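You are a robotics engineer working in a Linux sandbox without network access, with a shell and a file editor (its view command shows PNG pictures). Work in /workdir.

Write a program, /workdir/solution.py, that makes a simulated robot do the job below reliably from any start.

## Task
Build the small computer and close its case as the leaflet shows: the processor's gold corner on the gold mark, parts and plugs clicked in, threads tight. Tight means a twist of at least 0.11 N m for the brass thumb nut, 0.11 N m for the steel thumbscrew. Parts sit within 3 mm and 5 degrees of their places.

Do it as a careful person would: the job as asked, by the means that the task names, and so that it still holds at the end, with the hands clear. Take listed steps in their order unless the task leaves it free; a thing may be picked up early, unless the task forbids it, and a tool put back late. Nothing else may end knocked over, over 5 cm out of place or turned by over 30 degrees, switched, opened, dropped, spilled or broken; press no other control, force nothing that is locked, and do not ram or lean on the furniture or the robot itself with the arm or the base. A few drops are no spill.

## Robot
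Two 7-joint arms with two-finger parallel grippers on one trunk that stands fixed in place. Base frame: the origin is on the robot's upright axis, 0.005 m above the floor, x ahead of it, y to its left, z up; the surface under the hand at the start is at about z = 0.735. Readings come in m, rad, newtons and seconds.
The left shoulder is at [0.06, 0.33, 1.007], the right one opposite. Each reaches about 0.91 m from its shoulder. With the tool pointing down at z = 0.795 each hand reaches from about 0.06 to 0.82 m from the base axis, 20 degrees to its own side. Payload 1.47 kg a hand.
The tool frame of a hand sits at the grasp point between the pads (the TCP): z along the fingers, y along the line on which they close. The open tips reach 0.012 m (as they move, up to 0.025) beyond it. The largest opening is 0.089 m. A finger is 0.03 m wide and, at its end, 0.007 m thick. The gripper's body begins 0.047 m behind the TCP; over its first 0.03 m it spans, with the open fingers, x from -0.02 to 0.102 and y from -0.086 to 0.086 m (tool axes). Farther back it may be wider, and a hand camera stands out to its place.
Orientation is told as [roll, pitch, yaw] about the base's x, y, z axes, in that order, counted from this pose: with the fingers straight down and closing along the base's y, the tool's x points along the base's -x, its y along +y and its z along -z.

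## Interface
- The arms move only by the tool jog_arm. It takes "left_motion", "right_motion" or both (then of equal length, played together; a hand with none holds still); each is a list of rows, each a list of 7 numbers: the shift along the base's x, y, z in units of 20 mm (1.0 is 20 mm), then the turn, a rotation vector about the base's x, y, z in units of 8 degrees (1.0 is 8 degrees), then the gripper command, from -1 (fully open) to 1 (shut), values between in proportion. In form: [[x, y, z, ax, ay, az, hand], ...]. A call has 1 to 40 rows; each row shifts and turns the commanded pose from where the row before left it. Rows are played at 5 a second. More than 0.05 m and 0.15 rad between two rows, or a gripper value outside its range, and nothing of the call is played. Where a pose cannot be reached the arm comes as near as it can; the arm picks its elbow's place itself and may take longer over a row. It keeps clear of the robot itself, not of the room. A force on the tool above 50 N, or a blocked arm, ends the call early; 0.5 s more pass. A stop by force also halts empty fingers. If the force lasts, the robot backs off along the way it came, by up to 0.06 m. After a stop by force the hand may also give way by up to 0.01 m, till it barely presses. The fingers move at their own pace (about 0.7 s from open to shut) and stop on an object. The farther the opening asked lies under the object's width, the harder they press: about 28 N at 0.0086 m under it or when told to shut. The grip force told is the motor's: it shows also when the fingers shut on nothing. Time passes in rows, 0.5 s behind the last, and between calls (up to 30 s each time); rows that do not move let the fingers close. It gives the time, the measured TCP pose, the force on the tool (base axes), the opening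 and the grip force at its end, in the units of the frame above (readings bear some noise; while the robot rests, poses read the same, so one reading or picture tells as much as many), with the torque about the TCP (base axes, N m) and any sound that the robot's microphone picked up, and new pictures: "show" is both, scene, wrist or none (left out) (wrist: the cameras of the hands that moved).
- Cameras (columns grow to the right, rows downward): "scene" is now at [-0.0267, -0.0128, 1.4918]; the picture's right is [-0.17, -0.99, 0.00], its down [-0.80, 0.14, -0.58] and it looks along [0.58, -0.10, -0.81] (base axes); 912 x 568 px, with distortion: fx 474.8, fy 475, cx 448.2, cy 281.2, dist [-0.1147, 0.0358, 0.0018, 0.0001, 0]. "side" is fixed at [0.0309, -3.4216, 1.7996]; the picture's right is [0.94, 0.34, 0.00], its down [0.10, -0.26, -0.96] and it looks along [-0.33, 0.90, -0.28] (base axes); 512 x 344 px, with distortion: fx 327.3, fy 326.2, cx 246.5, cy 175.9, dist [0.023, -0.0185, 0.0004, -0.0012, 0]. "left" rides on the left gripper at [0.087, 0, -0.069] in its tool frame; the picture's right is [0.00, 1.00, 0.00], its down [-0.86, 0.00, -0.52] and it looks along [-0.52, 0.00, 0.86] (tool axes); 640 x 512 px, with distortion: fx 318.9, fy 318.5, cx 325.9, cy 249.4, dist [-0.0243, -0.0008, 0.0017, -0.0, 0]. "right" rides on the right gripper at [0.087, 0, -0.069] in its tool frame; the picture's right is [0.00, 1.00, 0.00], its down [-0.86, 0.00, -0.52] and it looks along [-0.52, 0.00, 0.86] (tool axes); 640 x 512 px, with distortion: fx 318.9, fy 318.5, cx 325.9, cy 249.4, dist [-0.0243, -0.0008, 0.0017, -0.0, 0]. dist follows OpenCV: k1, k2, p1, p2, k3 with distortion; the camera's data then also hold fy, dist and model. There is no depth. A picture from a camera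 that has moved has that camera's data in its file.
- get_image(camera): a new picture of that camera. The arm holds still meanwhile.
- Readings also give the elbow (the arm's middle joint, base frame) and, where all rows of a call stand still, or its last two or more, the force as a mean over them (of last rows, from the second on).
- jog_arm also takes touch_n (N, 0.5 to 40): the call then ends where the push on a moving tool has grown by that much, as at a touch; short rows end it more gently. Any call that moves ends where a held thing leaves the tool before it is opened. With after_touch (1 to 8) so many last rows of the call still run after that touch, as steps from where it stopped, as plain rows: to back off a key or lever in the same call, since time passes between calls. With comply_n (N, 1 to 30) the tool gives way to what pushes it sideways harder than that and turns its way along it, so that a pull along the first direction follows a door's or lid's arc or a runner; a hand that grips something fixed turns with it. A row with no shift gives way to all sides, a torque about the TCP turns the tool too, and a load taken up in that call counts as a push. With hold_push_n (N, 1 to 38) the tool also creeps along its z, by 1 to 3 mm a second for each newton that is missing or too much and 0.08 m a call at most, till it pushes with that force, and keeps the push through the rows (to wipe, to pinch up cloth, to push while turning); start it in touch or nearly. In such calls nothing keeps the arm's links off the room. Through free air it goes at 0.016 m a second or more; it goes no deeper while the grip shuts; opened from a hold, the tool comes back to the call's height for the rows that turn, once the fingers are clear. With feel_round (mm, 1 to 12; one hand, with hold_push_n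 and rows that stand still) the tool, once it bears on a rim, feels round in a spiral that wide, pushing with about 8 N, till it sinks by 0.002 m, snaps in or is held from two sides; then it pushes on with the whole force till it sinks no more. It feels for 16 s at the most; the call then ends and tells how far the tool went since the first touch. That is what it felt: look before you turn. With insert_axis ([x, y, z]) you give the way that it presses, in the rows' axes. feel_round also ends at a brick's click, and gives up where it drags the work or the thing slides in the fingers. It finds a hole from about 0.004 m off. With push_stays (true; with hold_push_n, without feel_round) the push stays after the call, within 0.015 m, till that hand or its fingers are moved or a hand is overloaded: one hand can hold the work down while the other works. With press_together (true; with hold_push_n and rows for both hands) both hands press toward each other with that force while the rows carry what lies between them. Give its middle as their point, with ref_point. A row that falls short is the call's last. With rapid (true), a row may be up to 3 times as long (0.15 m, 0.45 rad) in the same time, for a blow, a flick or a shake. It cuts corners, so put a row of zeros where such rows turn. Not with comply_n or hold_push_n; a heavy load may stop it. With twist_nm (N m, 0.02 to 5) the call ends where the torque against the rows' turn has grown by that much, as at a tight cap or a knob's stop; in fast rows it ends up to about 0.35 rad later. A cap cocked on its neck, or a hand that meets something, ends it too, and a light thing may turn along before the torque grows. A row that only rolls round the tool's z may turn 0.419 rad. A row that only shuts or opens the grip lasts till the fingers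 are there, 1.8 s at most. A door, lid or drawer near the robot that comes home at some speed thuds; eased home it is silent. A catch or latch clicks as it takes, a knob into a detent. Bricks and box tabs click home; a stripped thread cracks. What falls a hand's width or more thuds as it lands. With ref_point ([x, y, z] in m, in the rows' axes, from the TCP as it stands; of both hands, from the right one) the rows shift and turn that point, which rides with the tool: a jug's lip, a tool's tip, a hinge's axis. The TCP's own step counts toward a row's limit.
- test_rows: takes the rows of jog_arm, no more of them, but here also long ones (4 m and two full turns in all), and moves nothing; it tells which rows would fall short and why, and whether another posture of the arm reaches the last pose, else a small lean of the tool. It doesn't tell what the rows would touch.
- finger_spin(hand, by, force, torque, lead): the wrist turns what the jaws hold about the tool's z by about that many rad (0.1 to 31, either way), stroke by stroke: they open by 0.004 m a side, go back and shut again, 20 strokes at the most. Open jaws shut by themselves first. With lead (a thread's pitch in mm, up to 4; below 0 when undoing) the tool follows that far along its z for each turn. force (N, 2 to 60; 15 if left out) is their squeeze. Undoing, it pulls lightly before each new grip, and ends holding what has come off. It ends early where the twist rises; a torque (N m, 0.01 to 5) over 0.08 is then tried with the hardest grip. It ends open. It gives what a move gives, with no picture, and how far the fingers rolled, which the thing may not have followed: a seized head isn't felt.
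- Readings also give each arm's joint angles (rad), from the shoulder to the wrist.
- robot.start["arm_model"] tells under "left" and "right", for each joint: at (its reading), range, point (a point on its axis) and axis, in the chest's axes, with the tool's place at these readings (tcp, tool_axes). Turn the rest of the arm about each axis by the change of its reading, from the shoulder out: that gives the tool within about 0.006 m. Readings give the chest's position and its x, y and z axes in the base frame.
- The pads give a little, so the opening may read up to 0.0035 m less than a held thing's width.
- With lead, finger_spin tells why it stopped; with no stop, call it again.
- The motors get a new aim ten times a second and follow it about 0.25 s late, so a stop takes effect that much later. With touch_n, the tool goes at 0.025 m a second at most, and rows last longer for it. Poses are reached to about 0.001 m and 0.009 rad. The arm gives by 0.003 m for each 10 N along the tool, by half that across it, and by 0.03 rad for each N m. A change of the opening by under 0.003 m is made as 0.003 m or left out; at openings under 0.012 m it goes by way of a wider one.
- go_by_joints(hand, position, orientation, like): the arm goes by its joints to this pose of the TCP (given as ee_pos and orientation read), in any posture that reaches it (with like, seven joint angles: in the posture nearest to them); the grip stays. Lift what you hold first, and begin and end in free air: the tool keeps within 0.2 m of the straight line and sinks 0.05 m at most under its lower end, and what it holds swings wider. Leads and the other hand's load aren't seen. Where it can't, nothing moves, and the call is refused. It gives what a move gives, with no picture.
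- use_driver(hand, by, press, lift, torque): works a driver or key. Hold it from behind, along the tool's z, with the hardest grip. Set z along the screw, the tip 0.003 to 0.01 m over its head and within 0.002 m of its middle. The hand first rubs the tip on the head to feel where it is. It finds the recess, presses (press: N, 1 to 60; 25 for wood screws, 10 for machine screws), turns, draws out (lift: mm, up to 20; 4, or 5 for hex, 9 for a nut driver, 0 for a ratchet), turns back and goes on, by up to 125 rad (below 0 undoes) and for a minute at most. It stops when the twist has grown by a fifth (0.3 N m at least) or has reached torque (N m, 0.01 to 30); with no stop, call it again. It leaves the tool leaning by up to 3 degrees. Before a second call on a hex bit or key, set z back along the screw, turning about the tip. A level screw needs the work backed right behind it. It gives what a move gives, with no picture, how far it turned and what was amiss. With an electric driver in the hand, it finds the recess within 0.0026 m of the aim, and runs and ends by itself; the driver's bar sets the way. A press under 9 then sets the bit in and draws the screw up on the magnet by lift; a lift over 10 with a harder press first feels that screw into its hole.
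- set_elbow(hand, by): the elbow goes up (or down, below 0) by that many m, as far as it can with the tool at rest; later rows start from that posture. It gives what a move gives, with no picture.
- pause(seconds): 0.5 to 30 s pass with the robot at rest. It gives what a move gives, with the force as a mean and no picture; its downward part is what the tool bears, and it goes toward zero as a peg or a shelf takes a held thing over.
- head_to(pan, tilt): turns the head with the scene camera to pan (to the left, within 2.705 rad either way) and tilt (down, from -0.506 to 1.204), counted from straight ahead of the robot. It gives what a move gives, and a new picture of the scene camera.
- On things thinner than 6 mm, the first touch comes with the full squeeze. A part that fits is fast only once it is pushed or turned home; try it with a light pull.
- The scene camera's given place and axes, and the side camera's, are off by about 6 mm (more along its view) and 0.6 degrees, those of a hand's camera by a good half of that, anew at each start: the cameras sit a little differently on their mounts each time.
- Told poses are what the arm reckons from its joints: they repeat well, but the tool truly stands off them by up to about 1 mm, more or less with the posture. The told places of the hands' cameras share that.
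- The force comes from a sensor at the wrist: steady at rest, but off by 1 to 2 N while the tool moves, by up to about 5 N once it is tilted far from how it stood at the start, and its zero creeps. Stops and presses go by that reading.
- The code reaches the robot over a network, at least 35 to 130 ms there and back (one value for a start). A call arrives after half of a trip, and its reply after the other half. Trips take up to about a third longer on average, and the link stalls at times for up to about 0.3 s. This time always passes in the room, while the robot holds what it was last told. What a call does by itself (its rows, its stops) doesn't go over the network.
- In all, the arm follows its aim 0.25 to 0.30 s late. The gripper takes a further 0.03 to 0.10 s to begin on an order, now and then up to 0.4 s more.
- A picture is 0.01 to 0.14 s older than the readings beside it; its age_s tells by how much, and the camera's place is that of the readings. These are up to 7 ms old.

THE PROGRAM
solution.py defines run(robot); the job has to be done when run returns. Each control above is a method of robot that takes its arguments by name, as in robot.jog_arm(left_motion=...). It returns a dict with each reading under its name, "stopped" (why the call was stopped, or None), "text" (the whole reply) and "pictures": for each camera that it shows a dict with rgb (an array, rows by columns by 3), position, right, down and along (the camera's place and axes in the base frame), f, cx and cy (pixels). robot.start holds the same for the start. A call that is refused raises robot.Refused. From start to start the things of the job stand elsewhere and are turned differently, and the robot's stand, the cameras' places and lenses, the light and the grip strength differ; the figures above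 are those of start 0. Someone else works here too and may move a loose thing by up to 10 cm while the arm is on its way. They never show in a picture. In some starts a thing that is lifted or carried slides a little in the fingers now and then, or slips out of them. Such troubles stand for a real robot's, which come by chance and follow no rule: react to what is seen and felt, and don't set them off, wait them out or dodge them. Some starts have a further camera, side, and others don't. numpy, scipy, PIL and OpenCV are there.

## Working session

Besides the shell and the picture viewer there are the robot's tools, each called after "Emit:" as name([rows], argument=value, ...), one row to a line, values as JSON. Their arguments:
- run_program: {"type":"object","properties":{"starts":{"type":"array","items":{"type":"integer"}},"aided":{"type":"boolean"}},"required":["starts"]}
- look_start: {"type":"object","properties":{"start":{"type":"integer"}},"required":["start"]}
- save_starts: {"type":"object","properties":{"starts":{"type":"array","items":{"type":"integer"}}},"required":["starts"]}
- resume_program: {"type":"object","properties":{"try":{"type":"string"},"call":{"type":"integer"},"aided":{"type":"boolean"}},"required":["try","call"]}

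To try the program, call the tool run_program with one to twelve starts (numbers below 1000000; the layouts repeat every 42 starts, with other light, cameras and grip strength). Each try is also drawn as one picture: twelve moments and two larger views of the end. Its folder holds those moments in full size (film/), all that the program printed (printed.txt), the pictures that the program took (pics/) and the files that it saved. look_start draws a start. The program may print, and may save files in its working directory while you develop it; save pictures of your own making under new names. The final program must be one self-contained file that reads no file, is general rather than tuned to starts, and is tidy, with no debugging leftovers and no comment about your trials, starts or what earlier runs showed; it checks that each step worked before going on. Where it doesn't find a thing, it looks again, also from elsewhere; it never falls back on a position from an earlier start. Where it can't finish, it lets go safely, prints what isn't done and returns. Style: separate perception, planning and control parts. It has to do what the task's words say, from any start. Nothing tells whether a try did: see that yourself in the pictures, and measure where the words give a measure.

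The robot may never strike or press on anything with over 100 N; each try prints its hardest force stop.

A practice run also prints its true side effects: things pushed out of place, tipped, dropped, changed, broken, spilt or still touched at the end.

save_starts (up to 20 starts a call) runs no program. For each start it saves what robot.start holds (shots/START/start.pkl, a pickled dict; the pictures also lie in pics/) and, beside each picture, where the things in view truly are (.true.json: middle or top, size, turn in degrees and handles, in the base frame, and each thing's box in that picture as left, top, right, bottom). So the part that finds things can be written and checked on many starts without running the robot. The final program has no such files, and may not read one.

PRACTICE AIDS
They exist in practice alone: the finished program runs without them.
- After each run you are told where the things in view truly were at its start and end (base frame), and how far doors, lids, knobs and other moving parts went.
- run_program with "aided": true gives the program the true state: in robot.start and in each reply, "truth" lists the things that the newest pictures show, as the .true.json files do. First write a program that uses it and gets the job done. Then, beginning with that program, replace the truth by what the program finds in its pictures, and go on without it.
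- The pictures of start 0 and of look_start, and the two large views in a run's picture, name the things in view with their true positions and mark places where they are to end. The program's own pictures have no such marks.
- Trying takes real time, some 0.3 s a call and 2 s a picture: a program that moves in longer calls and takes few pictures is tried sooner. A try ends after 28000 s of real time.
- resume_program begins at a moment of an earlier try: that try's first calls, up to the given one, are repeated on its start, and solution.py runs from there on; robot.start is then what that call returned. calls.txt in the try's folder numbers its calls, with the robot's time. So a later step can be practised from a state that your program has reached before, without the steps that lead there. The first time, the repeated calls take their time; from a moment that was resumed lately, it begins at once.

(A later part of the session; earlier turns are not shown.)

```bash
cd /workdir && cat src/d_vision.py src/e_detect.py
```

```text
# ======================================================================================
# Perception: pictures, and fitting shapes to the edges in them
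# ======================================================================================

LUMA = np.array([0.3, 0.5, 0.2], np.float32)


class View:
    """A picture of a hand's camera. `mount` is that camera's calibrated error, shared by its views."""

    def __init__(self, picture, mount, blinds):
        self.rgb = np.ascontiguousarray(picture["rgb"], np.uint8)
        axes = np.array([picture["right"], picture["down"], picture["along"]]).T
        self.told = pose(Rotation.from_matrix(axes).as_matrix(), picture["position"])
        self.K = np.array([[picture["f"], 0, picture["cx"]], [0, picture.get("fy", picture["f"]), picture["cy"]], [0, 0, 1]])
        self.dist = np.array(picture.get("dist", np.zeros(5)), float)
        self.mount, self.blinds = mount, blinds

    @classmethod
    def imagined(cls, T):
        """A blank view from a camera pose, for telling what would be in sight."""
        blank = dict(zip(("right", "down", "along", "position"), T[:3].T), rgb=np.zeros((512, 640, 3), np.uint8), f=320, cx=320, cy=256)
        return cls(blank, np.eye(4), FLOOR[:0])

    @property
    def T(self):
        return self.told @ self.mount

    @property
    def eye(self):
        return self.T[:3, 3]

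    def project(self, points):
        local = apply(inverse(self.T), points)
        x, y = np.moveaxis(np.clip(local[..., :2] / np.maximum(local[..., 2:], 1e-4), -1.6, 1.6), -1, 0)
        k1, k2, p1, p2 = self.dist[:4]
        r2 = x * x + y * y
        bulge = 1 + k1 * r2 + k2 * r2 * r2
        return np.stack([self.K[0, 0] * (x * bulge + 2 * p1 * x * y + p2 * (r2 + 2 * x * x)) + self.K[0, 2],
                         self.K[1, 1] * (y * bulge + p1 * (r2 + 2 * y * y) + 2 * p2 * x * y) + self.K[1, 2]], -1)

    def shows(self, pixels, border=3):
        return np.all((pixels >= border) & (pixels < np.array(self.rgb.shape[1::-1]) - 1 - border), -1)

    def sample(self, pixels):
        """Colours at a two-dimensional array of pixels."""
        low, high = np.maximum(pixels.min((0, 1)) - 3, 0).astype(int), (pixels.max((0, 1)) + 4).astype(int)
        smooth = cv2.GaussianBlur(self.rgb[low[1]:high[1], low[0]:high[0]].astype(np.float32), (0, 0), 0.6)
        return cv2.remap(smooth, (pixels - low).astype(np.float32), None, cv2.INTER_LINEAR, borderMode=cv2.BORDER_REPLICATE)


class Edges:
    """The edges of a placed shape that one view shows, with the change of colour expected across each."""
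    STEP = 0.5

    def __init__(self, view, shape, scenery, spacing):
        eye, focal = view.eye, view.K[0, 0]
        points, tangents, owners = shape.outline(eye, spacing / focal)
        keep = view.shows(view.project(points)) & (np.abs(np.sum(unit(points - eye) * tangents, 1)) < 0.95)
        points, tangents, owners = points[keep], tangents[keep], owners[keep]
        depth = np.linalg.norm(points - eye, axis=1)
        rays = unit(points - eye)
        across = unit(np.cross(rays, tangents))
        world = Shape.join([shape, scenery, view.blinds])
        distance, index, normal = (a.reshape(2, len(points), *a.shape[1:]) for a in
                                   world.cast(eye, np.concatenate([rays + s * across / focal for s in (-0.2, 0.2)])))
        colour = world.colour[index] * (0.62 + 0.38 * normal[..., 2:])
        contrast = 2 * (colour[1] - colour[0]) / (colour.sum(0) + 40) * (index.min(0) >= 0)[:, None]
        keep = ((distance.min(0) > depth * (1 - 3 / focal)) & (index == owners).any(0)
                & ((np.abs(contrast).max(1) > 0.15) | (np.sum(normal[0] * normal[1], 1) < 0.5)))
        self.view, self.points, self.owners, self.contrast = view, points[keep], owners[keep], contrast[keep]
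        self.inward = np.diff((index[:, keep] < len(shape)).astype(int), axis=0)[0]
        self.pixels = view.project(self.points)
        self.along = unit(view.project(self.points + tangents[keep] * 1e-4) - self.pixels)
        self.normal = self.along[:, ::-1] * (1, -1)
        gain = np.sum((view.project(self.points + across[keep] * 1e-4) - self.pixels) * self.normal, 1) / 1e-4
        self.normal *= np.sign(gain)[:, None]
        self.pull = across[keep] * np.abs(gain)[:, None]
        self.weight = np.clip(np.abs(self.contrast).max(1) / 0.6, 0.35, 1)

    def jacobian(self, T):
        """Pixels that each edge moves across itself for a shift and turn of the shape in its own frame."""
        pull = self.pull @ T[:3, :3]
        return np.c_[pull, np.cross(apply(inverse(T), self.points), pull)]

    def response(self, reach):
        """How much the picture looks like each edge at offsets of up to `reach` pixels across it."""
        count = int(reach / self.STEP) + 1
        if not len(self.points):
            return np.zeros((0, 2 * count - 1), np.float32)
        line = self.pixels[:, None] + self.normal[:, None] * (np.arange(-count, count + 1) * self.STEP)[:, None]
        profile = self.view.sample(np.concatenate([line + s * self.along[:, None] for s in (-1, 0, 1)], 1))
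        profile = profile.reshape(len(line), 3, -1, 3).mean(1)
        slope = (profile[:, 2:] - profile[:, :-2]) / (profile.mean(1, keepdims=True) + 20)
        light, expected = slope @ LUMA, self.contrast @ LUMA
        light = np.where(np.abs(expected)[:, None] > 0.55, np.maximum(light * np.sign(expected)[:, None], 0), 0.7 * np.abs(light))
        tint = self.contrast - self.contrast.mean(1, keepdims=True)
        tint /= np.maximum(np.linalg.norm(tint, axis=1, keepdims=True), 0.25)
        return np.maximum(light + np.einsum("nsc,nc->ns", slope, tint), 0).astype(np.float32)


def twisted(T, twist):
    return T @ pose(turn(twist[3:])[:3, :3], twist[:3])


def twist_between(A, B):
    D = inverse(A) @ B
    return np.r_[D[:3, 3], rotvec_of(D)]


def freedom(T, shifts, turns, frame=None):
    """How far a pose may be off (mm along, degrees about a frame's axes), as twists in its own frame."""
    local = inverse(T) @ (shift(*T[:3, 3]) if frame is None else frame)
    axes, origin = local[:3, :3].T, local[:3, 3]
    twists = np.block([[axes, np.zeros((3, 3))], [np.cross(origin, axes), axes]])
    sizes = np.r_[np.broadcast_to(shifts, 3) * MM, np.broadcast_to(turns, 3) * DEG]
    return (twists * sizes[:, None])[sizes > 0]


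def peaks(response):
    """Offsets (pixels) and strengths (0 to 1) of the local maxima in rows of edge responses."""
    before, here, after = response[:, :-2], response[:, 1:-1], response[:, 2:]
    is_peak = (here > before) & (here >= after)
    nudge = np.clip((after - before) / (2 * np.maximum(2 * here - before - after, 1e-6)), -0.5, 0.5)
    offsets = (np.arange(here.shape[1]) - here.shape[1] // 2 + nudge) * Edges.STEP
    return offsets, is_peak * here ** 2 / (here ** 2 + 0.05 ** 2)


@dataclass
class Fit:
    """A fitted pose; support is the share of the expected edges that the pictures show in place."""
    T: np.ndarray
    support: float = 0.0
    count: int = 0
    covariance: np.ndarray = None
    colour: float = 0.0

    @property
    def merit(self):
        return self.support * (0.3 + self.colour) * min(1, self.count / 80)


def search_edges(edges, T, free, tries):
    """The offsets (in units of the freedom, up to two) at which the edges best meet the pictures."""
    J = np.concatenate([e.jacobian(T) for e in edges]) @ free.T
    weight = np.concatenate([e.weight for e in edges])
    sway = np.sqrt(np.mean(J ** 2, 0))
    reach = float(np.clip(2.2 * np.linalg.norm(J, axis=1).max(), 4, 45))
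    response = np.concatenate([e.response(reach) for e in edges])
    thin = slice(None, None, 1 + len(J) // 400)
    J, weight, response = J[thin].astype(np.float32), weight[thin].astype(np.float32), response[thin]
    response = response / (response + 0.08)
    response -= 0.6 * ndimage.uniform_filter1d(response, 17, axis=1)
    rows, random = np.arange(len(J)) * response.shape[1], np.random.default_rng(0)
    offsets = np.vstack([np.zeros(len(free)), random.uniform(-2, 2, (2500, len(free)))])
    mesh = (np.prod(np.maximum(4 * sway, 1)) / len(offsets)) ** (1 / max(1, np.sum(4 * sway > 1)))
    for blur in (max(mesh, 1), max(mesh / 2, 0.7), max(mesh / 4, 0.4)):
        table = ndimage.maximum_filter1d(response, 1 + 2 * int(blur), axis=1).ravel()
        cells = np.clip(offsets.astype(np.float32) @ J.T / Edges.STEP + response.shape[1] / 2, 0, response.shape[1] - 1)
        ranked, best = offsets[np.argsort(-(table[cells.astype(np.int32) + rows] @ weight))[:200]], []
        while len(ranked) and len(best) < 6:
            best.append(ranked[0])
            ranked = ranked[np.linalg.norm((ranked - ranked[0]) * sway, axis=1) > max(1.2, blur)]
        scatter = random.normal(size=(150 * len(best), len(free))) * np.minimum(0.7 * blur / (sway + 1e-6), 0.7)
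        offsets = np.vstack([best, np.clip(np.repeat(best, 150, 0) + scatter, -2.3, 2.3)])
    return best[:tries]


def settle_edges(edges, T, free, offset, reach):
    """Robust least squares from an offset: the step to take, the support and the step's covariance."""
    J = np.concatenate([e.jacobian(T) for e in edges]) @ free.T
    weight = np.concatenate([e.weight for e in edges])
    places, strength = peaks(np.concatenate([e.response(reach) for e in edges]))
    step, rows = np.zeros(len(free)), np.arange(len(J))
    for width in np.geomspace(reach / 2.5, 0.6, 6):
        pull = strength / (1 + ((places - (J @ step)[:, None]) / width) ** 2) ** 2
        nearest = pull.argmax(1)
        weighted = J.T * (pull[rows, nearest] * weight) * 2
        information = weighted @ J + np.eye(len(free))
        step = np.linalg.solve(information, weighted @ places[rows, nearest] - offset)
    met = strength * np.exp(-((places - (J @ step)[:, None]) / 0.9) ** 4)
    return step, met.max(1) @ weight / weight.sum(), np.linalg.inv(information)


def fit_shape(shape, guess, free, views, scenery, spacing=4.0, tries=1):
    """The pose near a guess, within the given freedom, at which the shape's edges meet the pictures."""
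    def edges_at(offset):
        T = twisted(guess, offset @ free)
        edges = [Edges(view, shape.at(T), scenery, spacing) for view in views]
        return T, edges, sum(len(e.points) for e in edges)

    best = Fit(guess)
    T, edges, count = edges_at(np.zeros(len(free)))
    if count < 10:
        return best
    for offset in search_edges(edges, T, free, tries) if tries else [np.zeros(len(free))]:
        for reach in (5, 3):
            T, edges, count = edges_at(offset)
            if count < 10:
                break
            step, support, covariance = settle_edges(edges, T, free, offset, reach)
            offset = offset + step
        else:
            if support > best.support:
                best = Fit(twisted(guess, offset @ free), support, count, free.T @ covariance @ free)
    return best
def likeness(rgb, colour):
    """How well pixels agree with a colour (0 to 1), allowing for shade and a colour cast."""
    apart = np.log((np.asarray(rgb, np.float32) + 15) / (np.asarray(colour, np.float32) + 15))
    shade = apart @ LUMA
    leeway = (0.04 + 0.4 * np.var(np.log(np.add(colour, 15)), -1)).astype(np.float32)
    return np.exp(-((apart * apart) @ LUMA - shade * shade) / leeway - ((shade + 0.15) / 0.75) ** 2)


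def kinship(rgb, shape):
    """How much more pixels look like a shape than like the bench."""
    return np.max([likeness(rgb, colour) for colour in np.unique(shape.colour[shape.hard], axis=0)], 0) - likeness(rgb, BENCH_BLUE)


def colour_agreement(placed, views, scenery):
    """How well the pictures show a placed shape's colours where it should be in sight."""
    random = np.random.default_rng(0)
    volume = np.prod(placed.half + MM, 1)
    solids = random.choice(len(placed), 80, p=volume / volume.sum())
    points = placed.centre[solids] + np.einsum("nij,nj->ni", placed.R[solids], placed.half[solids] * random.uniform(-0.8, 0.8, (80, 3)))
    agreement = [np.zeros(1)]
    for view in views:
        index, pixels = Shape.join([placed, scenery, view.blinds]).cast(view.eye, unit(points - view.eye))[1], view.project(points)
        seen = view.shows(pixels) & (index >= 0) & (index < len(placed))
        if seen.any():
            agreement.append(likeness(view.sample(pixels[None, seen])[0], placed.colour[index[seen]]))
    return np.concatenate(agreement).mean()


def clearest_views(views, placed, scenery, count=4):
    """The views that show the most of a placed shape."""
    corners = placed.bounds().corners()
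    points = 0.6 * corners + 0.4 * corners.mean(0)

    def worth(view):
        depth = np.linalg.norm(points - view.eye, axis=1)
        free = Shape.join([scenery, view.blinds]).cast(view.eye, unit(points - view.eye))[0] > depth - 0.01
        return np.mean(free * view.shows(view.project(points)) / depth)

    ranked = sorted(((worth(view), i) for i, view in enumerate(views)), reverse=True)
    return [views[i] for value, i in ranked[:count] if value > 0]


def colour_spots(shape, radius, grid, views, hiding, count):
    """The points of an even, level grid at which a round patch of a shape's colours stands out most from the bench."""
    total, weight = np.zeros((2, *grid.shape[:2]))
    for view in views:
        clear = np.ones(view.rgb.shape[:2], np.uint8)
        for corners in Shape.join([view.blinds, hiding]).corners().reshape(-1, 8, 3):
            if np.mean(apply(inverse(view.T), corners)[:, 2]) > 0.012:
                cv2.fillConvexPoly(clear, cv2.convexHull(view.project(corners).astype(np.int32)), 0)
        pixels = view.project(grid).astype(np.float32)
        seen = cv2.remap(cv2.erode(clear, np.ones((3, 3))), pixels, None, cv2.INTER_NEAREST) > 0
        rgb, steep = cv2.remap(view.rgb, pixels, None, cv2.INTER_LINEAR)[seen], unit(view.eye - grid[seen])[:, 2] ** 8
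        total[seen] += steep * kinship(rgb, shape)
        weight[seen] += steep
    cells = radius / np.linalg.norm(grid[0, 1] - grid[0, 0])
    value, seen = total / (weight + 1e-6), (weight > 1e-4).astype(float)
    around = ndimage.uniform_filter(value, int(6 * cells)) / (ndimage.uniform_filter(seen, int(6 * cells)) + 1e-6)
    score = ndimage.gaussian_filter((value - around) * seen, 0.6 * cells, mode="constant")
    is_peak = (score == ndimage.maximum_filter(score, int(3 * cells))) & (score > 0.05)
    log("  spots", [((p[:2] * 1e3).astype(int).tolist(), round(s, 2)) for s, p in sorted(zip(score[is_peak], grid[is_peak]), key=lambda a: -a[0])[:count]])  #DEV
    return grid[is_peak][np.argsort(-score[is_peak])[:count]]


def edge_field(rgb, shape, blur):
    """For each pixel: the doubled direction across the edge there, and the way toward a shape's colours."""
    logs = np.log(rgb.astype(np.float32) + 15)
    dx, dy = (cv2.Sobel(logs, cv2.CV_32F, *order, scale=1 / 8) for order in ((1, 0), (0, 1)))
    xx, yy, xy = (cv2.GaussianBlur(product @ LUMA, (0, 0), 0.6) for product in (dx * dx, dy * dy, dx * dy))
    energy = xx + yy + 0.06 ** 2
    directions = np.dstack([(xx - yy) / energy, 2 * xy / energy, *np.gradient(4 * kinship(rgb, shape))[::-1]]).astype(np.float32)
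    return cv2.GaussianBlur(directions, (0, 0), blur) - cv2.GaussianBlur(directions, (0, 0), 4 * blur)


def sweep(shape, guess, reach, leeway, views, scenery):
    """The best score and pose among all level shifts (up to reach) and turns (up to leeway degrees) of a shape."""
    placed = shape.at(guess)
    middle, radius = placed.bounds().centre[0], np.linalg.norm(placed.bounds().half[0, :2])
    chosen = clearest_views(views, placed, scenery, 4 if radius > 0.1 else 2)
    pixel = min((np.linalg.norm(view.eye - middle) / view.K[0, 0] for view in chosen), default=MM)
    step = max(1.5 * pixel, reach / 25, min(radius / 15, 0.003))
    ticks = np.linspace(-reach, reach, 1 + 2 * int(np.ceil(reach / step)))
    offsets, placed = np.array([(x, y, 0) for x in ticks for y in ticks]), placed[placed.radius > radius / 25]
    fields, best = [], (0.0, guess)
    for view in chosen:
        around = np.maximum(view.project(middle + Shape.CORNERS * (placed.bounds().radius[0] + reach + 5 * step)), 0).astype(int)
        window = np.s_[around[:, 1].min():around[:, 1].max() + 9, around[:, 0].min():around[:, 0].max() + 9]
        fields.append(np.zeros((*view.rgb.shape[:2], 4), np.float32))
        fields[-1][window] = edge_field(view.rgb[window], shape, 0.4 * step / pixel)
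    for heading in np.arange(15 - leeway, leeway, 30) * DEG:
        turned = shift(*middle) @ turn(Z * heading) @ shift(*-middle)
        edges = [Edges(view, placed.at(turned), scenery, 2 + 0.15 * radius / pixel) for view in chosen]
        edges = [(e, field) for e, field in zip(edges, fields) if len(e.points)]
        count = int(np.ceil(30 * DEG * radius / step / 1.2))
        for angle in ((np.arange(count) + 0.5) / count - 0.5) * 30 * DEG:
            further, score = shift(*middle) @ turn(Z * angle) @ shift(*-middle), np.zeros(len(offsets))
            for e, field in edges:
                pixels = e.view.project(offsets[:, None] + apply(further, e.points)).astype(np.float32)
                across = np.arctan2(e.normal[:, 1], e.normal[:, 0]) - angle
                expected = np.c_[e.weight * np.cos(2 * across), e.weight * np.sin(2 * across),
                                 e.inward * np.cos(across), e.inward * np.sin(across)].astype(np.float32)
                score += cv2.remap(field, pixels, None, cv2.INTER_LINEAR).reshape(len(offsets), -1) @ expected.ravel()
            score /= 20 + sum(e.weight.sum() for e, _ in edges)
            if score.max() > best[0]:
                best = score.max(), shift(*offsets[score.argmax()]) @ further @ turned @ guess
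    return sweep(shape, best[1], 0.025, 15, views, scenery) if reach > 0.08 else best
```

```bash
cd /workdir && cat src/f_scene.py src/k_kinematics.py src/m_paths.py
```

```text
BENCH_HEIGHT = 0.738
BENCH_BY_CASE = shift_mm(-242, 645)
LEAST_MERIT = 0.25


class Scene:
    """Where the things are, as far as the pictures have shown."""

    def __init__(self, parts):
        self.case, self.bench, self.leaflet, self.tray = (Thing(*named) for named in (
            ("case", CASE), ("bench", BENCH), ("leaflet", LEAFLET), ("tray", TRAY)))
        self.card_rack, self.disk_rack = Thing("card holder", CARD_RACK), Thing("disk holder", DISK_RACK)
        self.parts, self.hood = parts, next(part for part in parts if part.shape is HOOD)
        self.things = [self.case, self.bench, self.leaflet, self.tray, self.card_rack, self.disk_rack, *parts]

    @property
    def level(self):
        return self.case.T[2, 3]

    def scenery(self, *without):
        return Shape.join([FLOOR] + [thing.placed for thing in self.things if thing.T is not None and thing not in without])

    def obstacles(self, *without):
        """Coarse boxes for the arms to keep off; until the case is found, room for any layout."""
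        if self.case.T is None:
            walls = [WALLS[:1].at(flat_pose(x, 0.5, 0.7, yaw * DEG)) for x, yaw in ((0.1, 16), (0.65, -16))]
            return Shape.join([TRUNK, *walls, Shape.of(box((150, 2000), 3000, (0, 900), GREY), box((720, 2000), 3000, (0, 1010), GREY))])
        boxes = [TRUNK, WALLS.at(self.bench.T), CASE_BULK.at(self.case.T)]
        if self.hood.T is None or self.disk_rack.T is None:
            boxes.append(BENCH.at(self.bench.T @ shift(z=0.16)))
        return Shape.join(boxes + [thing.placed if len(thing.shape) == 1 else thing.bounds.at(thing.T)
                                   for thing in self.things[1:] if thing.T is not None and thing not in without
                                   and (thing.T[2, 3] < self.level + 0.06 or thing is self.hood)])

    def find_case(self, views):
        """Finds the case roughly; the bench and the leaflet get a first place beside it."""
        ground = Shape.of(box(9000, 9000, (700, 725), BENCH_BLUE))
        T = sweep(CASE, shift(0.57, 0, BENCH_HEIGHT), 0.22, 30, views, ground)[1]
        fit = fit_shape(CASE, T, freedom(T, (7, 7, 9), (0.3, 0.3, 2)), clearest_views(views, CASE.at(T), ground, 1), ground, 5, 2)
        log("find_case", round(fit.support, 2), fit.count, pp(fit.T))  #DEV
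        if fit.support > 0.4 and fit.count > 500:
            self.case.T = flat_pose(*fit.T[:3, 3], yaw_of(fit.T))
            self.bench.T, self.leaflet.T = self.case.T @ BENCH_BY_CASE, self.case.T @ shift(0.18, 0.33)
        return self.case.T is not None

    def calibrate(self, views):
        """Fits the case in each view, then solves for its pose and for the errors of the cameras' mounts."""
        mounts = list({id(view.mount): view.mount for view in views}.values())
        ground = FLOOR.at(shift(z=self.level))
        ground.colour = BENCH.colour
        for shifts, turns, tries in (((7, 7, 8), (0.3, 0.3, 2), 2), (1.5, 0.2, 1)):
            fits = [fit_shape(CASE, self.case.T, freedom(self.case.T, shifts, turns), [view], ground, 5, tries) for view in views]
            usable = [(view, fit) for view, fit in zip(views, fits) if fit.count > 300 and fit.support > 0.4]
            arm_error = np.diag(np.repeat((0.35 * MM, 0.04 * DEG), 3) ** 2)
            weights = [np.linalg.cholesky(np.linalg.inv(9 * fit.covariance + arm_error)).T for _, fit in usable]

            def residuals(unknown):
                case, errors = twisted(self.case.T, unknown[:6]), unknown[6:].reshape(-1, 6)
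                mount_of = {id(mount): twisted(np.eye(4), error) for mount, error in zip(mounts, errors)}
                apart = [weight @ twist_between(case, view.told @ mount_of[id(view.mount)] @ inverse(view.T) @ fit.T)
                         for (view, fit), weight in zip(usable, weights)]
                return np.concatenate([*apart, case[2, :2] / (0.03 * DEG), (errors / np.repeat((8 * MM, 0.5 * DEG), 3)).ravel()])

            solution = least_squares(residuals, np.zeros(6 + 6 * len(mounts)), loss="soft_l1", x_scale=MM)
            log("calibrate", len(usable), np.array([f.support for f in fits]), [f.count for f in fits], "rms", np.sqrt(np.mean(solution.fun ** 2)).round(2), solution.x * 1e3)  #DEV
            self.case.T = twisted(self.case.T, solution.x[:6])
            for mount, error in zip(mounts, solution.x[6:].reshape(-1, 6)):
                mount[:] = twisted(np.eye(4), error)
        return all(sum(view.mount is mount for view, _ in usable) >= 4 for mount in mounts)

    def fit(self, thing, guess, free, views, tries=1, spacing=3.0):
        scenery = self.scenery(thing)
        views = clearest_views(views, thing.shape.at(guess), scenery)
        fit = fit_shape(thing.shape, guess, free, views, scenery, spacing, tries)
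        fit.colour = colour_agreement(thing.shape.at(fit.T), views, scenery)
        return fit

    def anchored(self, view, *without):
        """The view, moved so that the case lies where it should: that takes out the error of the arm."""
        fit = fit_shape(CASE, self.case.T, freedom(self.case.T, 1.2, 0.15), [view], self.scenery(self.case), 5)
        log("    anchor", round(fit.support, 2), fit.count, tw(self.case.T, fit.T))  #DEV
        if fit.support < 0.3 or fit.count < 80:
            return None
        moved_view = copy.copy(view)
        moved_view.told = self.case.T @ inverse(fit.T) @ view.told
        return moved_view

    def follow(self, part, views, shifts, turns, frame=None):
        """Fits a part near where it is thought to be, or further off if it is not there; tells whether it was seen."""
        frame = shift(*apply(part.T, part.middle)) if frame is None else frame
        near, far = (self.fit(part, part.T, freedom(part.T, shifts, turns, frame) * scale, views, tries, 2.5 + 30 * part.size)
                     for scale, tries in ((1, 1), (4, 3)))
        fit = far if far.support > near.support + 0.05 else near
        log("    follow", part.name, "near %.2f far %.2f c %.2f n %d" % (near.support, far.support, fit.colour, fit.count), "moved", tw(frame, fit.T @ inverse(part.T) @ frame))  #DEV
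        note_fit(self, part, fit, views)  #DEV
        seen = fit.support > 0.3 and fit.count > 25 and fit.colour > 0.1
        if seen:
            part.T = fit.T
        return seen

    def search(self, thing, guesses, reach, leeway, views):
        """The best fit of a thing that rests near one of the guesses."""
        scenery = self.scenery(thing)
        found = sorted((sweep(thing.shape, T, reach, leeway, views, scenery) for T in guesses), key=lambda hit: -hit[0])
        log("  swept", [((apply(T, thing.middle)[:2] * 1e3).astype(int).tolist(), round(s, 2)) for s, T in found[:4]])  #DEV
        fits, lean, play = [Fit(None)], 5 * (thing.size < 0.03), 1.2 + 8 * thing.size
        for score, T in found[:3]:
            if score > 0.6 * found[0][0]:
                free = freedom(T, (play, play, 0.5 + lean / 4), (lean, lean, lean + 2), shift(*apply(T, thing.middle)))
                fits += [self.fit(thing, T @ way, free, views, spacing=2 + 30 * thing.size) for way in turns(1 + (thing is self.hood))]
        fits.sort(key=lambda fit: -fit.merit)
        log("search", thing.name, *("(%.2f s%.2f c%.2f n%d %s)" % (f.merit, f.support, f.colour, f.count, (apply(f.T, thing.middle)[:2] * 1e3).round()) for f in fits[:3] if f.T is not None))  #DEV
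        return fits[0]

    def find_fixtures(self, views):
        """Finds the bench, the leaflet, the hood and the holders, with the parts that stand in them."""
        self.bench.T, self.leaflet.T = self.case.T @ BENCH_BY_CASE, None
        self.bench.T = fit_shape(BENCH, self.bench.T, freedom(self.bench.T, (8, 8, 0), (0, 0, 0.3), self.case.T), views,
                                 Shape.join([self.scenery(self.bench), TRUNK]), 12).T
        for thing, xs, y, leeway in ((self.hood, (-0.08, 0.04, 0.16), -0.43, 90), (self.leaflet, (0.22,), 0.33, 15),
                                     (self.tray, (-0.17,), 0.11, 15), (self.disk_rack, (-0.1,), 0.42, 60),
                                     (self.card_rack, (0.08,), 0.37, 45)):
            held = [part for part in self.parts if part.home and part.home[0] == thing.name]
            whole = Thing(thing.name, Shape.join([thing.shape, *(part.shape.at(part.home[1]) for part in held)])) if held else thing
            fit = self.search(whole, [self.case.T @ shift(x, y) for x in xs], 0.14, leeway, views)
            thing.T = fit.T if fit.support > 0.22 else None
        holders = {thing.name: thing.T for thing in self.things}
        for part in self.parts:
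            if part.home and holders[part.home[0]] is not None:
                part.T = holders[part.home[0]] @ part.home[1]
        return all(thing.T is not None for thing in (self.hood, self.leaflet, self.tray, self.card_rack, self.disk_rack))

    def find_loose(self, part, views):
        """Finds a part that lies on the bench; if it is not found, it is left without a place."""
        rests = [shift(*-apply(rest, part.middle)[:2]) @ rest for rest in part.rests()]
        lying, hiding = part.shape.at(rests[0]), Shape.join([TRUNK, self.scenery(part, self.bench)[1:]])
        grid = apply(self.bench.T, np.dstack(np.broadcast_arrays(*np.ogrid[0:0.6:0.003, -1.24:-0.01:0.003], lying.centre[:, 2].max())))
        spots = colour_spots(part.shape, np.median(part.bounds.half), grid, views, hiding, 5)
        fit = self.search(part, [shift(x, y, self.level) @ rest for x, y, _ in spots for rest in rests], 0.8 * min(part.size, 0.025),
                          90 if 1 < len(part.twins) < 5 else 180, views)
        part.T = fit.T if fit.merit > LEAST_MERIT else None
# ======================================================================================
# Planning: postures, paths, grasps and viewpoints
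# ======================================================================================

class Kinematics:
    """Closed-form kinematics of one arm, built from the model that the robot tells."""

    def __init__(self, model, chest):
        self.at = np.array(model["at"])
        self.low, self.high = np.array(model["range"]).T
        self.points = apply(chest, model["point"])
        self.axes = unit(np.array(model["axis"]) @ chest[:3, :3].T)
        tool_axes = Rotation.from_matrix(np.array(model["tool_axes"]).T).as_matrix()
        self.tool = chest @ pose(tool_axes, model["tcp"])
        shoulder, upper, elbow, wrist, flange = self.points[[0, 2, 3, 4, 6]]
        hinge, ahead, across = self.axes[3], -self.axes[4], self.axes[5]
        balls = [(2, elbow, 0.06), (4, wrist, 0.055), (1, shoulder - 0.07 * self.axes[1], 0.065),
                 (2, (shoulder + upper) / 2, 0.065), (3, elbow + 0.095 * hinge, 0.06),
                 (3, wrist - 0.27 * ahead + 0.07 * hinge, 0.055), (4, wrist + 0.035 * across, 0.055),
                 (4, wrist - 0.085 * ahead + 0.035 * across, 0.05), (5, wrist - 0.02 * across, 0.055),
                 (5, flange - self.axes[6] * ((flange - wrist) @ self.axes[6]), 0.055), (5, flange, 0.05)]
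        balls += [(3, wrist - back * ahead, 0.055) for back in (0.12, 0.18, 0.25)]
        self.ball_links, self.ball_places, self.ball_radii = (np.array(column) for column in zip(*balls))
        self.shoulder = shoulder

    def forward(self, joints):
        """Tool poses and the places of the balls that stand for the arm, for an array of postures."""
        angles = np.atleast_2d(joints) - self.at
        T, places = np.eye(4), np.zeros((len(angles), len(self.ball_links), 3))
        for link, (axis, point, angle) in enumerate(zip(self.axes, self.points, angles.T)):
            step = np.tile(np.eye(4), (len(angles), 1, 1))
            step[:, :3, :3] = axis_rotations(axis, angle)
            step[:, :3, 3] = point - step[:, :3, :3] @ point
            T = T @ step
            places[:, self.ball_links == link] = apply(T, self.ball_places[self.ball_links == link])
        return T @ self.tool, places

    @staticmethod
    def _two_turns(first, second, v, w, branch):
        """Angles a, b with rot(first, a) rot(second, b) v = w for square axes (NaN if none)."""
        along_first, along_second = w @ first, v @ second
        with np.errstate(invalid="ignore"):
            across = branch * np.sqrt(np.sum(v * v, -1) - along_first ** 2 - along_second ** 2 + 1e-9)
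        middle = np.outer(along_first, first) + np.outer(along_second, second) \
            + np.outer(across, np.cross(first, second))
        return angle_about(first, middle, w), angle_about(second, v, middle)

    def postures(self, T, count=150):
        """All postures within the joints' ranges that reach T, sampled along the last joint."""
        S, E, W, F = self.points[[0, 3, 4, 6]]
        a = self.axes
        t7 = np.tile(np.linspace(self.low[6], self.high[6], count) - self.at[6], 4)
        wrist_branch, shoulder_branch = np.repeat([[1, 1, -1, -1], [1, -1, 1, -1]], count, axis=1)
        G = T @ inverse(self.tool)
        R6 = G[:3, :3] @ axis_rotations(a[6], -t7)
        reach = S - apply(G, F) - R6 @ (W - F)
        upper, fore = np.linalg.norm(S - E), np.linalg.norm(W - E)
        bend = angle_about(a[3], S - E, W - E)
        with np.errstate(invalid="ignore"):
            t4 = np.sign(bend) * np.arccos((upper ** 2 + fore ** 2 - np.sum(reach ** 2, 1)) / (2 * upper * fore)) - bend
        t5, t6 = self._two_turns(a[4], a[5], np.einsum("nji,nj->ni", R6, reach),
                                 axis_rotations(a[3], -t4) @ (S - E) + E - W, wrist_branch)
        R3 = R6 @ axis_rotations(a[5], -t6) @ axis_rotations(a[4], -t5) @ axis_rotations(a[3], -t4)
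        t1, t2 = self._two_turns(a[0], a[1], np.tile(a[2], (len(t7), 1)), R3 @ a[2], shoulder_branch)
        t3 = angle_about(a[2], a[1], axis_rotations(a[1], -t2) @ axis_rotations(a[0], -t1) @ R3 @ a[1])
        middle = (self.low + self.high) / 2
        joints = middle + wrap(np.stack([t1, t2, t3, t4, t5, t6, t7], 1) + self.at - middle)
        return joints[self.margin(joints) > 0]

    def margin(self, joints):
        """How far each posture is from the nearest end of a joint's range."""
        return np.minimum(joints - self.low, self.high - joints).min(-1)

    def swivel(self, places):
        """How far the elbow is swung from straight up, about the line from shoulder to wrist."""
        elbow, line = places[:, 0] - self.shoulder, unit(places[:, 1] - self.shoulder)
        side = unit(np.cross(Z, line))
        return np.arctan2(np.sum(elbow * side, 1), np.sum(elbow * np.cross(line, side), 1))
HAND_BALLS = np.array([(0, side * y, z, r) for side in (-1, 1)
                       for y, z, r in ((0.015, 0.005, 0.025), (0.04, -0.005, 0.025), (0.06, -0.055, 0.03))]
                      + [(0, 0, -0.09, 0.055), (0.094, 0, -0.082, 0.025)])
FOLLOW_LIMIT = 1.0


class Reach:
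    """Postures and joint paths of one arm that keep off the obstacles and off the other arm's balls."""

    def __init__(self, kinematics, obstacles, other_balls=None, load=None):
        self.kinematics, self.obstacles, self.other_balls = kinematics, obstacles, other_balls
        self.hand_balls = HAND_BALLS if load is None else np.vstack([HAND_BALLS, np.c_[load.corners(), np.full(8, 0.005)]])

    def balls(self, joints):
        """Places (postures by balls) and radii of the balls of the arm, then of the hand and its load."""
        tools, places = self.kinematics.forward(joints)
        return (np.concatenate([places, apply(tools, self.hand_balls[:, :3])], 1),
                np.r_[self.kinematics.ball_radii, self.hand_balls[:, 3]])

    def room(self, joints, with_hand=True):
        """The clearance of each ball in each posture; without the hand, that counts against the other arm only."""
        places, radii = self.balls(joints)
        count = len(radii) if with_hand else len(self.kinematics.ball_radii)
        room = np.ones(places.shape[:2])
        room[:, :count] = self.obstacles.distance(places[:, :count])
        if self.other_balls is not None:
            others, other_radii = self.other_balls
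            apart = cdist(places.reshape(-1, 3), others.reshape(-1, 3)) - np.tile(other_radii, len(others))
            room = np.minimum(room, apart.min(1).reshape(room.shape))
        return room - radii

    def hand_room(self, T):
        """The clearance of the hand and its load at a tool pose, or at each of an array of them."""
        return (self.obstacles.distance(apply(T, self.hand_balls[:, :3])) - self.hand_balls[:, 3]).min(-1)

    def above(self, T):
        """The tool pose, raised until the hand and its load are clear of the obstacles."""
        poses = np.array([shift(z=height) @ T for height in np.arange(0, 0.25, 0.01)])
        room = self.hand_room(poses)
        return poses[np.argmax(room > min(0.02, room.max() - 0.003))]

    def strain(self, joints):
        """How awkward each posture is."""
        swivel = self.kinematics.swivel(self.kinematics.forward(joints)[1])
        return (0.5 * swivel ** 2 + 0.06 * joints[:, 2] ** 2 + 0.04 * joints[:, 4] ** 2
                + 8 * np.maximum(0, 0.25 - self.kinematics.margin(joints))
                + 3 * np.maximum(0, 0.8 - joints[:, 3]) + 2 * np.maximum(0, 0.35 - np.abs(joints[:, 5])))

    def posture(self, poses, near=None, pull=0.05):
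        """The best posture at the first pose from which the tool can go straight through the others, and its cost."""
        costs, later = 0, None
        for T in reversed(poses):
            joints = self.kinematics.postures(T)
            if not len(joints):
                return None, np.inf
            own = self.strain(joints)
            keep = np.argsort(own)[:70]
            joints, room = joints[keep], self.room(joints[keep], with_hand=False).min(1)
            own = np.where(room > 0.005, own[keep] + 20 * np.maximum(0, 0.04 - room), np.inf) / len(poses)
            if later is not None:
                change = np.abs(joints[:, None] - later).max(2)
                own += (costs + np.where(change < FOLLOW_LIMIT, change ** 2, np.inf)).min(1)
            costs, later = own, joints
        if near is not None:
            costs = costs + pull * np.abs(later - near).max(1)
        return later[costs.argmin()], costs.min()

    def passable(self, start, end):
        """Whether the straight way between two postures is free, and as direct as the robot demands."""
        joints = np.linspace(start, end, 4 + int(np.abs(end - start).max() / 0.08))
        room, tips = self.room(joints), self.kinematics.forward(joints)[0][:, :3, 3]
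        return (np.all(room > np.minimum(0.025, room[[0, -1]].min(0) - 0.004))
                and tips[:, 2].min() > min(tips[0, 2], tips[-1, 2]) - 0.045
                and np.linalg.norm(tips - np.linspace(tips[0], tips[-1], len(tips)), axis=1).max() < 0.18)

    def route(self, start, end):
        """Postures to pass through on the way from one to another, or None."""
        if self.passable(start, end):
            return [end]
        nodes = [start, end]
        for arm_share, roll_share in ((0, 0), (1, 1), (0.5, 0.5), (0, 1), (1, 0), (0.5, 0), (0.5, 1)):
            joints = start + (end - start) * np.r_[[arm_share] * 6, roll_share]
            T = self.kinematics.forward(joints)[0][0]
            inward = unit((0.4, self.kinematics.shoulder[1] * 0.7, T[2, 3]) - T[:3, 3])
            for offset in (0 * Z, 0.07 * Z, 0.16 * Z, -0.1 * T[:3, 2], 0.04 * Z + 0.14 * inward, 0.22 * Z + 0.12 * inward):
                options = self.kinematics.postures(shift(*offset) @ T)
                if len(options):
                    options = options[np.argsort(np.sum((options - joints) ** 2, 1))[:30]]
                    nodes.append(options[np.minimum(self.room(options).min(1), 0.04).argmax()])
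        nodes = np.array(nodes)
        nodes = nodes[(self.room(nodes).min(1) > 0.015) | (np.arange(len(nodes)) < 2)]
        times = 0.9 + cdist(nodes, nodes)
        for _ in range(250):
            length, before = dijkstra(times, indices=0, return_predecessors=True)
            if not np.isfinite(length[1]):
                break
            path = [1]
            while path[0]:
                path.insert(0, before[path[0]])
            blocked = next((leg for leg in zip(path, path[1:]) if not self.passable(*nodes[list(leg)])), None)
            if blocked is None:
                return list(nodes[path[1:]])
            times[blocked] = np.inf
        return None


def tool_to_see(target, direction, distance, toward):
    """The tool pose that puts the camera at a distance from the target, on the `toward` side of the fingers."""
    sight = facing(-direction, toward, target + direction * distance)
    return sight @ turn(Z * np.pi / 2) @ turn(X * -8 * DEG) @ inverse(CAMERA_ON_TOOL)
```

```bash
cd /workdir && cat src/n_grasps.py src/r_hand.py
```

```text
APPROACH = 0.055
HOVER = 0.008
HAND_OVER_COST = 3.0
HOOD_LIFT, HOOD_TURNING_PLACE = 0.14, (0.56, -0.33)
GIVING_SLACK, TAKING_SLACK = 0.012, 0.018


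@dataclass(eq=False)
class Stance:
    """How a hand stands to a part, and the opening that leaves its fingers room there."""
    hand: "Hand"
    grip: Grip
    twin: np.ndarray
    opening: float
    cost: float
    later: list = ()

    def tool(self, part_pose):
        return part_pose @ self.twin @ self.grip.T


def cheapest(stances):
    return min((stance for stance in stances if np.isfinite(stance.cost)), key=lambda stance: stance.cost, default=None)


def finger_room(poses, width, scenery):
    """The opening for a grip that passes through some tool poses, and a cost that grows as the room shrinks."""
    scenery = scenery[np.linalg.norm(scenery.centre - poses[0][:3, 3], axis=1) < scenery.radius + 0.3]

    def free(opening, nudge=np.eye(4)):
        return Shape.join([gripper_shape(min(opening, WIDEST)).at(nudge @ T) for T in poses]).clearance(scenery, 0.002) > 0.2 * MM

    slacks = list(itertools.takewhile(lambda slack: free(width + slack), np.array((0, 5, 8, 12, 18, 26)) * MM))
    if len(slacks) < 2:
        return WIDEST, np.inf
    sideways = unit(np.cross(poses[0][:3, 1], Z))
    blocked = sum(not free(width + slacks[-1] / 2, shift(*sideways * step * MM)) for step in (-4, -1.5, 1.5, 4))
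    return min(width + max(4 * MM, 0.7 * slacks[-1]), WIDEST), 0.15 * (6 - len(slacks)) ** 2 + 0.5 * blocked ** 2


@functools.lru_cache(50)
def second_grips(part, grip):
    """The grips that have room on a part beside a first one: each with its twin, its opening and that room."""
    def swept(width, slack):
        opened = gripper_shape(min(width + slack, WIDEST))
        return Shape.join([gripper_shape(width), opened, opened.at(shift(z=-0.025))])

    holding, found = swept(grip.width, GIVING_SLACK).at(grip.T), []
    for new in (*part.grips, *part.spare_grips):
        taking = swept(new.width, TAKING_SLACK).at(new.T)
        for twin in (twin for twin in part.twins if (twin @ new.T)[:3, 2] @ grip.T[:3, 2] < 0.3):
            room = taking.at(twin).clearance(holding, 0.005)
            if room > 0.3 * MM:
                found.append((new, twin, min(new.width + TAKING_SLACK, WIDEST), room))
    return found


class Planner:
    """Chooses grips, viewpoints and routes for the hands as they stand in the scene."""

    def __init__(self, scene, hands):
        self.scene, self.hands = scene, hands
        self.parked = {hand: Reach(hand.kinematics, scene.obstacles()).posture([self.parking(hand)])[0] for hand in hands}

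    @staticmethod
    def parking(hand):
        return facing(-Z, X, (0.4, 0.34 if hand.side == "left" else -0.43, 1.13))

    def partner(self, hand):
        return self.hands[hand is self.hands[0]]

    def reach(self, hand, partner_joints=None, without=None):
        partner = self.partner(hand)
        balls = Reach(partner.kinematics, None, load=partner.load).balls(partner.joints if partner_joints is None else partner_joints)
        return Reach(hand.kinematics, self.scene.obstacles(hand.part, without), balls, hand.load)

    def route(self, hand, poses):
        """Postures that lead to above the first pose, in a posture that suits them all; None if there are none."""
        reach = self.reach(hand)
        joints, cost = reach.posture([reach.above(poses[0]), *poses], hand.joints)
        return reach.route(hand.joints, joints) if np.isfinite(cost) else None

    def carrying(self, part, start, end):
        """The poses through which a plug or the hood is carried straight; none for parts that swing with the arm."""
        if part.meeting is not None:
            return [end]
        if part is not self.scene.hood:
            return []
        height, yaw = self.scene.level + HOOD_LIFT, wrap(yaw_of(end) - yaw_of(start))
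        turning = [flat_pose(*HOOD_TURNING_PLACE, height, yaw_of(start) + angle) for angle in np.linspace(0, yaw, 6)]
        return [shift(z=height - T[2, 3]) @ T for T in (start, *turning, end)] + [end]

    def stances(self, part, part_pose, hand, grip, way_out, carried):
        """A stance for each twin of a part at a pose; `way_out` gives the tool's pose before or after."""
        scenery = Shape.join([self.scene.scenery(part), WALLS.at(self.scene.bench.T)])
        reach = self.reach(hand, self.parked[self.partner(hand)], part)
        for twin in part.twins:
            T, *later = (pose @ twin @ grip.T for pose in (part_pose, *carried))
            if T[2, 2] < -0.3:
                opening, cost = finger_room([T, way_out(T, 0.02), way_out(T, APPROACH), *later], grip.width, scenery)
                if np.isfinite(cost):
                    yield Stance(hand, grip, twin, opening, cost + reach.posture([reach.above(way_out(T, APPROACH)), T, *later])[1], later)

    def seating(self, part, hand, grip):
        """The best stance for setting a part into its seat with a grip."""
        case = self.scene.case.T
        return cheapest(self.stances(part, case @ shift(z=part.drop) @ part.seat, hand, grip, lambda T, by: shift(z=by) @ T,
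                                     [] if part.meeting is None or hand.part else [case @ part.meeting]))

    def takings(self, part, giver, grip, costs):
        """The stances in which the other hand can take a part from a grip, with the costs from there on."""
        taker = self.partner(giver)
        return [Stance(taker, new, twin, opening, HAND_OVER_COST + new.cost + costs[taker, new] - 50 * room)
                for new, twin, opening, room in second_grips(part, grip) if np.isfinite(costs[taker, new])]

    def costs_to_seat(self, part):
        """For each hand and grip, the cost of getting the part seated from there, by hand-overs if need be."""
        costs = {}
        for hand, grip in itertools.product(self.hands, (*part.grips, *part.spare_grips)):
            seating = self.seating(part, hand, grip) if grip in part.grips else None
            costs[hand, grip] = seating.cost if seating else np.inf
        for _ in range(2 if part.spare_grips else 0):
            costs = {key: min([cost, *(stance.cost for stance in self.takings(part, *key, costs))]) for key, cost in costs.items()}
        return costs

    def picking(self, part, costs, goal=None):
        """The stance in which to pick a part up, for its seat or another goal."""
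        goal = self.scene.case.T @ (part.seat if part.meeting is None else part.meeting) if goal is None else goal
        stances = [stance for (hand, grip), cost in costs.items() if np.isfinite(cost) for stance in
                   self.stances(part, part.T, hand, grip, lambda T, by: T @ shift(z=-by), self.carrying(part, part.T, goal))]
        for stance in stances:
            stance.cost += stance.grip.cost + costs[stance.hand, stance.grip] + 3 * abs(stance.tool(part.T)[2, 1])
        return cheapest(stances)

    def meeting(self, giver, taking):
        """The pose at which a part is best handed over, and its cost."""
        if giver.part.meeting is not None:
            return self.scene.case.T @ giver.part.meeting, 0
        given, taken = giver.grip.T, taking.tool(np.eye(4))
        across = unit(given[:3, 2] - taken[:3, 2])
        spread = facing(across, given[:3, 2] + taken[:3, 2] + 0.01 * given[:3, 0], giver.part.middle)
        toward_taker = -Y if giver.side == "left" else Y
        alone, best = self.reach(giver, self.parked[taking.hand]), (None, np.inf)
        alone.other_balls = None
        rolls = (0, -35, 35) if given[:3, 2] @ taken[:3, 2] > -0.9 else (0, -90, 90, 180)
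        for (y, surcharge), yaw, roll in itertools.product(((0.2, 0), (0.08, 0.3)), (0, -35, 35), rolls):
            T = shift(*apply(self.scene.case.T, (-0.05, y, 0.06))) @ turn(Z * yaw * DEG) @ turn(Y * roll * DEG) \
                @ facing(toward_taker, -Z) @ inverse(spread)
            T = max((alone.above(T @ tool) @ inverse(tool) for tool in (given, taken)), key=lambda raised: raised[2, 3])
            joints, cost = alone.posture([T @ given, T @ given @ shift(z=-APPROACH)], giver.joints)
            if cost + surcharge < best[1]:
                places, radii = alone.balls(joints)
                arm = len(giver.kinematics.ball_radii)
                beside = Reach(taking.hand.kinematics, alone.obstacles, (places[:, :arm], radii[:arm]))
                cost += surcharge + 4 * (T[2, 3] - self.scene.level) + beside.posture([T @ taken @ shift(z=-2 * APPROACH), T @ taken])[1]
                best = min(best, (T, cost), key=lambda option: option[1])
        return best

    def viewpoints(self, hand, target, sights):
        """The tool poses that the hand can get to, of those that see a target as (direction, distance, camera sides)."""
        partner = self.partner(hand)
        raised = Reach(partner.kinematics, self.scene.obstacles()).posture([shift(z=0.04) @ partner.aim], partner.joints, 20)[0]
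        reach = self.reach(hand, None if raised is None else np.array([partner.joints, raised]))
        for direction, distance, sides in sights:
            poses = [T for T in (tool_to_see(target, direction, distance, side) for side in sides) if reach.hand_room(T) > 0.022]
            joints, cost, T = min(((*reach.posture([T], hand.joints), T) for T in poses), key=lambda option: option[1], default=(0, np.inf, 0))
            if cost < 1.3 and reach.room(joints).min() > 0.018 and reach.route(hand.joints, joints):
                yield T

    def watching(self, holder):
        """Tool poses from which the other hand's camera best tells where a held part is."""
        part, hand = holder.part, self.partner(holder)
        foot = part.T @ shift(z=part.depth / 2)
        scenery = Shape.join([self.scene.scenery(part), gripper_shape(holder.width).at(holder.T)])
        target, nearest = apply(part.T, part.middle * (1, 1, 0.5)), 0.19 + part.size

        def information(camera):
            edges = Edges(View.imagined(camera), part.placed, scenery, 3 + 30 * part.size)
            J = edges.jacobian(foot) * np.repeat((MM, DEG), 3) * edges.weight[:, None]
            return J.T @ J

        def doubt(direction):
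            variances = np.diag(np.linalg.inv(known + information(facing(-direction, Z, target + direction * nearest))))
            crossing = max(0, (unit(holder.kinematics.shoulder - target) - unit(hand.kinematics.shoulder - target)) @ direction)
            return variances @ (1, 1, 0.3, 0.1, 0.1, 0) * (1 + 6 * crossing)

        known = information(holder.T @ CAMERA_ON_TOOL) + np.eye(6)
        directions = [bearing(azimuth, tilt) for azimuth in range(0, 360, 30) for tilt in (40, 58)]
        sights = [(value * (nearest + further) ** 2, direction, nearest + further)
                  for direction, value in zip(directions, map(doubt, directions)) for further in (0, 0.04, 0.09)]
        return self.viewpoints(hand, target, [(direction, distance, [side * unit(np.cross(Z, direction)) - Z for side in (0, -1, 1, -9, 9)])
                                              for _, direction, distance in sorted(sights, key=lambda sight: sight[0])])
# ======================================================================================
# Control: the hands, and the skills built from their moves
# ======================================================================================

TOOL_DOWN = pose(np.diag([-1.0, 1.0, -1.0]))


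class Failed(Exception):
    """A step did not work out."""


class Hand:
    """One arm with its gripper and camera. Both hands share the robot's latest readings."""

    def __init__(self, robot, side, readings):
        self.robot, self.side, self.readings = robot, side, readings
        chest = pose(Rotation.from_matrix(np.array(readings["chest axes"]).T).as_matrix(), readings["chest position"])
        self.kinematics = Kinematics(robot.start["arm_model"][side], chest)
        self.aim, self.opening, self.mount = self.T, self.width, np.eye(4)
        self.part = self.grip = None

    def _reading(self, name):
        return np.array(self.readings[f"{self.side}_{name}"], float)

    @property
    def T(self):
        return pose(Rotation.from_euler("xyz", self._reading("orientation")).as_matrix(), self._reading("ee_pos")) @ TOOL_DOWN

    @property
    def joints(self):
        return self._reading("joint angles")

    @property
    def force(self):
        return self._reading("force")

    @property
    def width(self):
        return float(np.clip(self._reading("width"), 0, WIDEST))

    @property
    def load(self):
        """The box round the held part, in the tool's frame."""
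        return self.part.bounds.at(inverse(self.grip.T)) if self.part else None

    @property
    def placed(self):
        return gripper_shape(self.width + bool(self.part) * MM).at(self.T)

    def _call(self, control, aim=None, **arguments):
        """Runs a control. The robot goes on from `aim`, or from where the tool is if the call ended early."""
        try:
            reply = getattr(self.robot, control)(**arguments)
        except self.robot.Refused as refusal:
            log("REFUSED", self.side, control, self.joints, {k: np.array(v) for k, v in arguments.items()}, self.readings["left_joint angles"], self.readings["right_joint angles"])  #DEV
            raise Failed(f"the robot refused a move: {refusal}") from refusal
        self.readings.update(reply)
        reply["short"] = bool(reply["stopped"]) or any("out of reach" in name for name in reply)
        self.aim = self.T if aim is None or reply["short"] else aim
        if self.part:
            self.part.T = self.T @ inverse(self.grip.T)
        log_call(self, control, aim, arguments, reply)  #DEV
        return reply

    def jog(self, targets, pace=0.2, rest=1, **options):
        """Moves straight through the poses at a pace in m/s, then rests for some rows."""
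        grip, rows, before = float(np.clip(1 - self.opening / (WIDEST / 2), -1, 1)), [], self.aim
        for T in targets:
            step = np.r_[T[:3, 3] - before[:3, 3], rotvec_of(T @ inverse(before))]
            count = int(np.ceil(max(np.linalg.norm(step[:3]) / (0.2 * pace), np.linalg.norm(step[3:]) / 0.12, 1e-6)))
            rows += [[*(step / count / np.repeat((0.02, 8 * DEG), 3)).tolist(), grip]] * count
            before = T
        rows += [[0.0] * 6 + [grip]] * rest
        for first in range(0, len(rows), 40):
            reply = self._call("jog_arm", before, **{f"{self.side}_motion": rows[first:first + 40]}, **options)
            if reply["short"]:
                break
        return reply

    def glide(self, *targets, **options):
        """Moves straight through free air."""
        if self.jog(targets, **options)["short"]:
            raise Failed(f"the {self.side} hand was stopped on its way")

    def swing(self, joints):
        T = self.kinematics.forward(joints)[0][0]
        orientation = Rotation.from_matrix((T @ TOOL_DOWN)[:3, :3]).as_euler("xyz")
        if self._call("go_by_joints", T, hand=self.side, position=T[:3, 3].tolist(), orientation=orientation.tolist(),
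                      like=joints.tolist())["short"]:
            raise Failed(f"the {self.side} arm was stopped on its way")

    def touch(self, step, force, pace):
        """Goes on by a step, up to a touch; tells whether there was one."""
        return self.jog([shift(*step) @ self.aim], pace, touch_n=force)["short"]

    def press(self, force, seconds, **options):
        """Presses straight down."""
        reply = self.jog([], rest=round(5 * seconds), hold_push_n=force, insert_axis=[0, 0, -1], **options)
        self.aim = self.T
        return reply

    def spin(self, angle, **options):
        reply = self._call("finger_spin", hand=self.side, by=angle, **options)
        self.opening = self.width
        return reply

    def set_opening(self, opening):
        if abs(opening - self.opening) > MM:
            self.opening = opening
            self.jog([])

    def let_go(self, opening):
        self.part = None
        self.set_opening(opening)

    def look(self, partner):
        picture = self.robot.get_image(camera=self.side)["pictures"][self.side]
        view = View(picture, self.mount, Shape.join([self.placed, partner.placed]))
        save_view(view, self)  #DEV
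        return view
```

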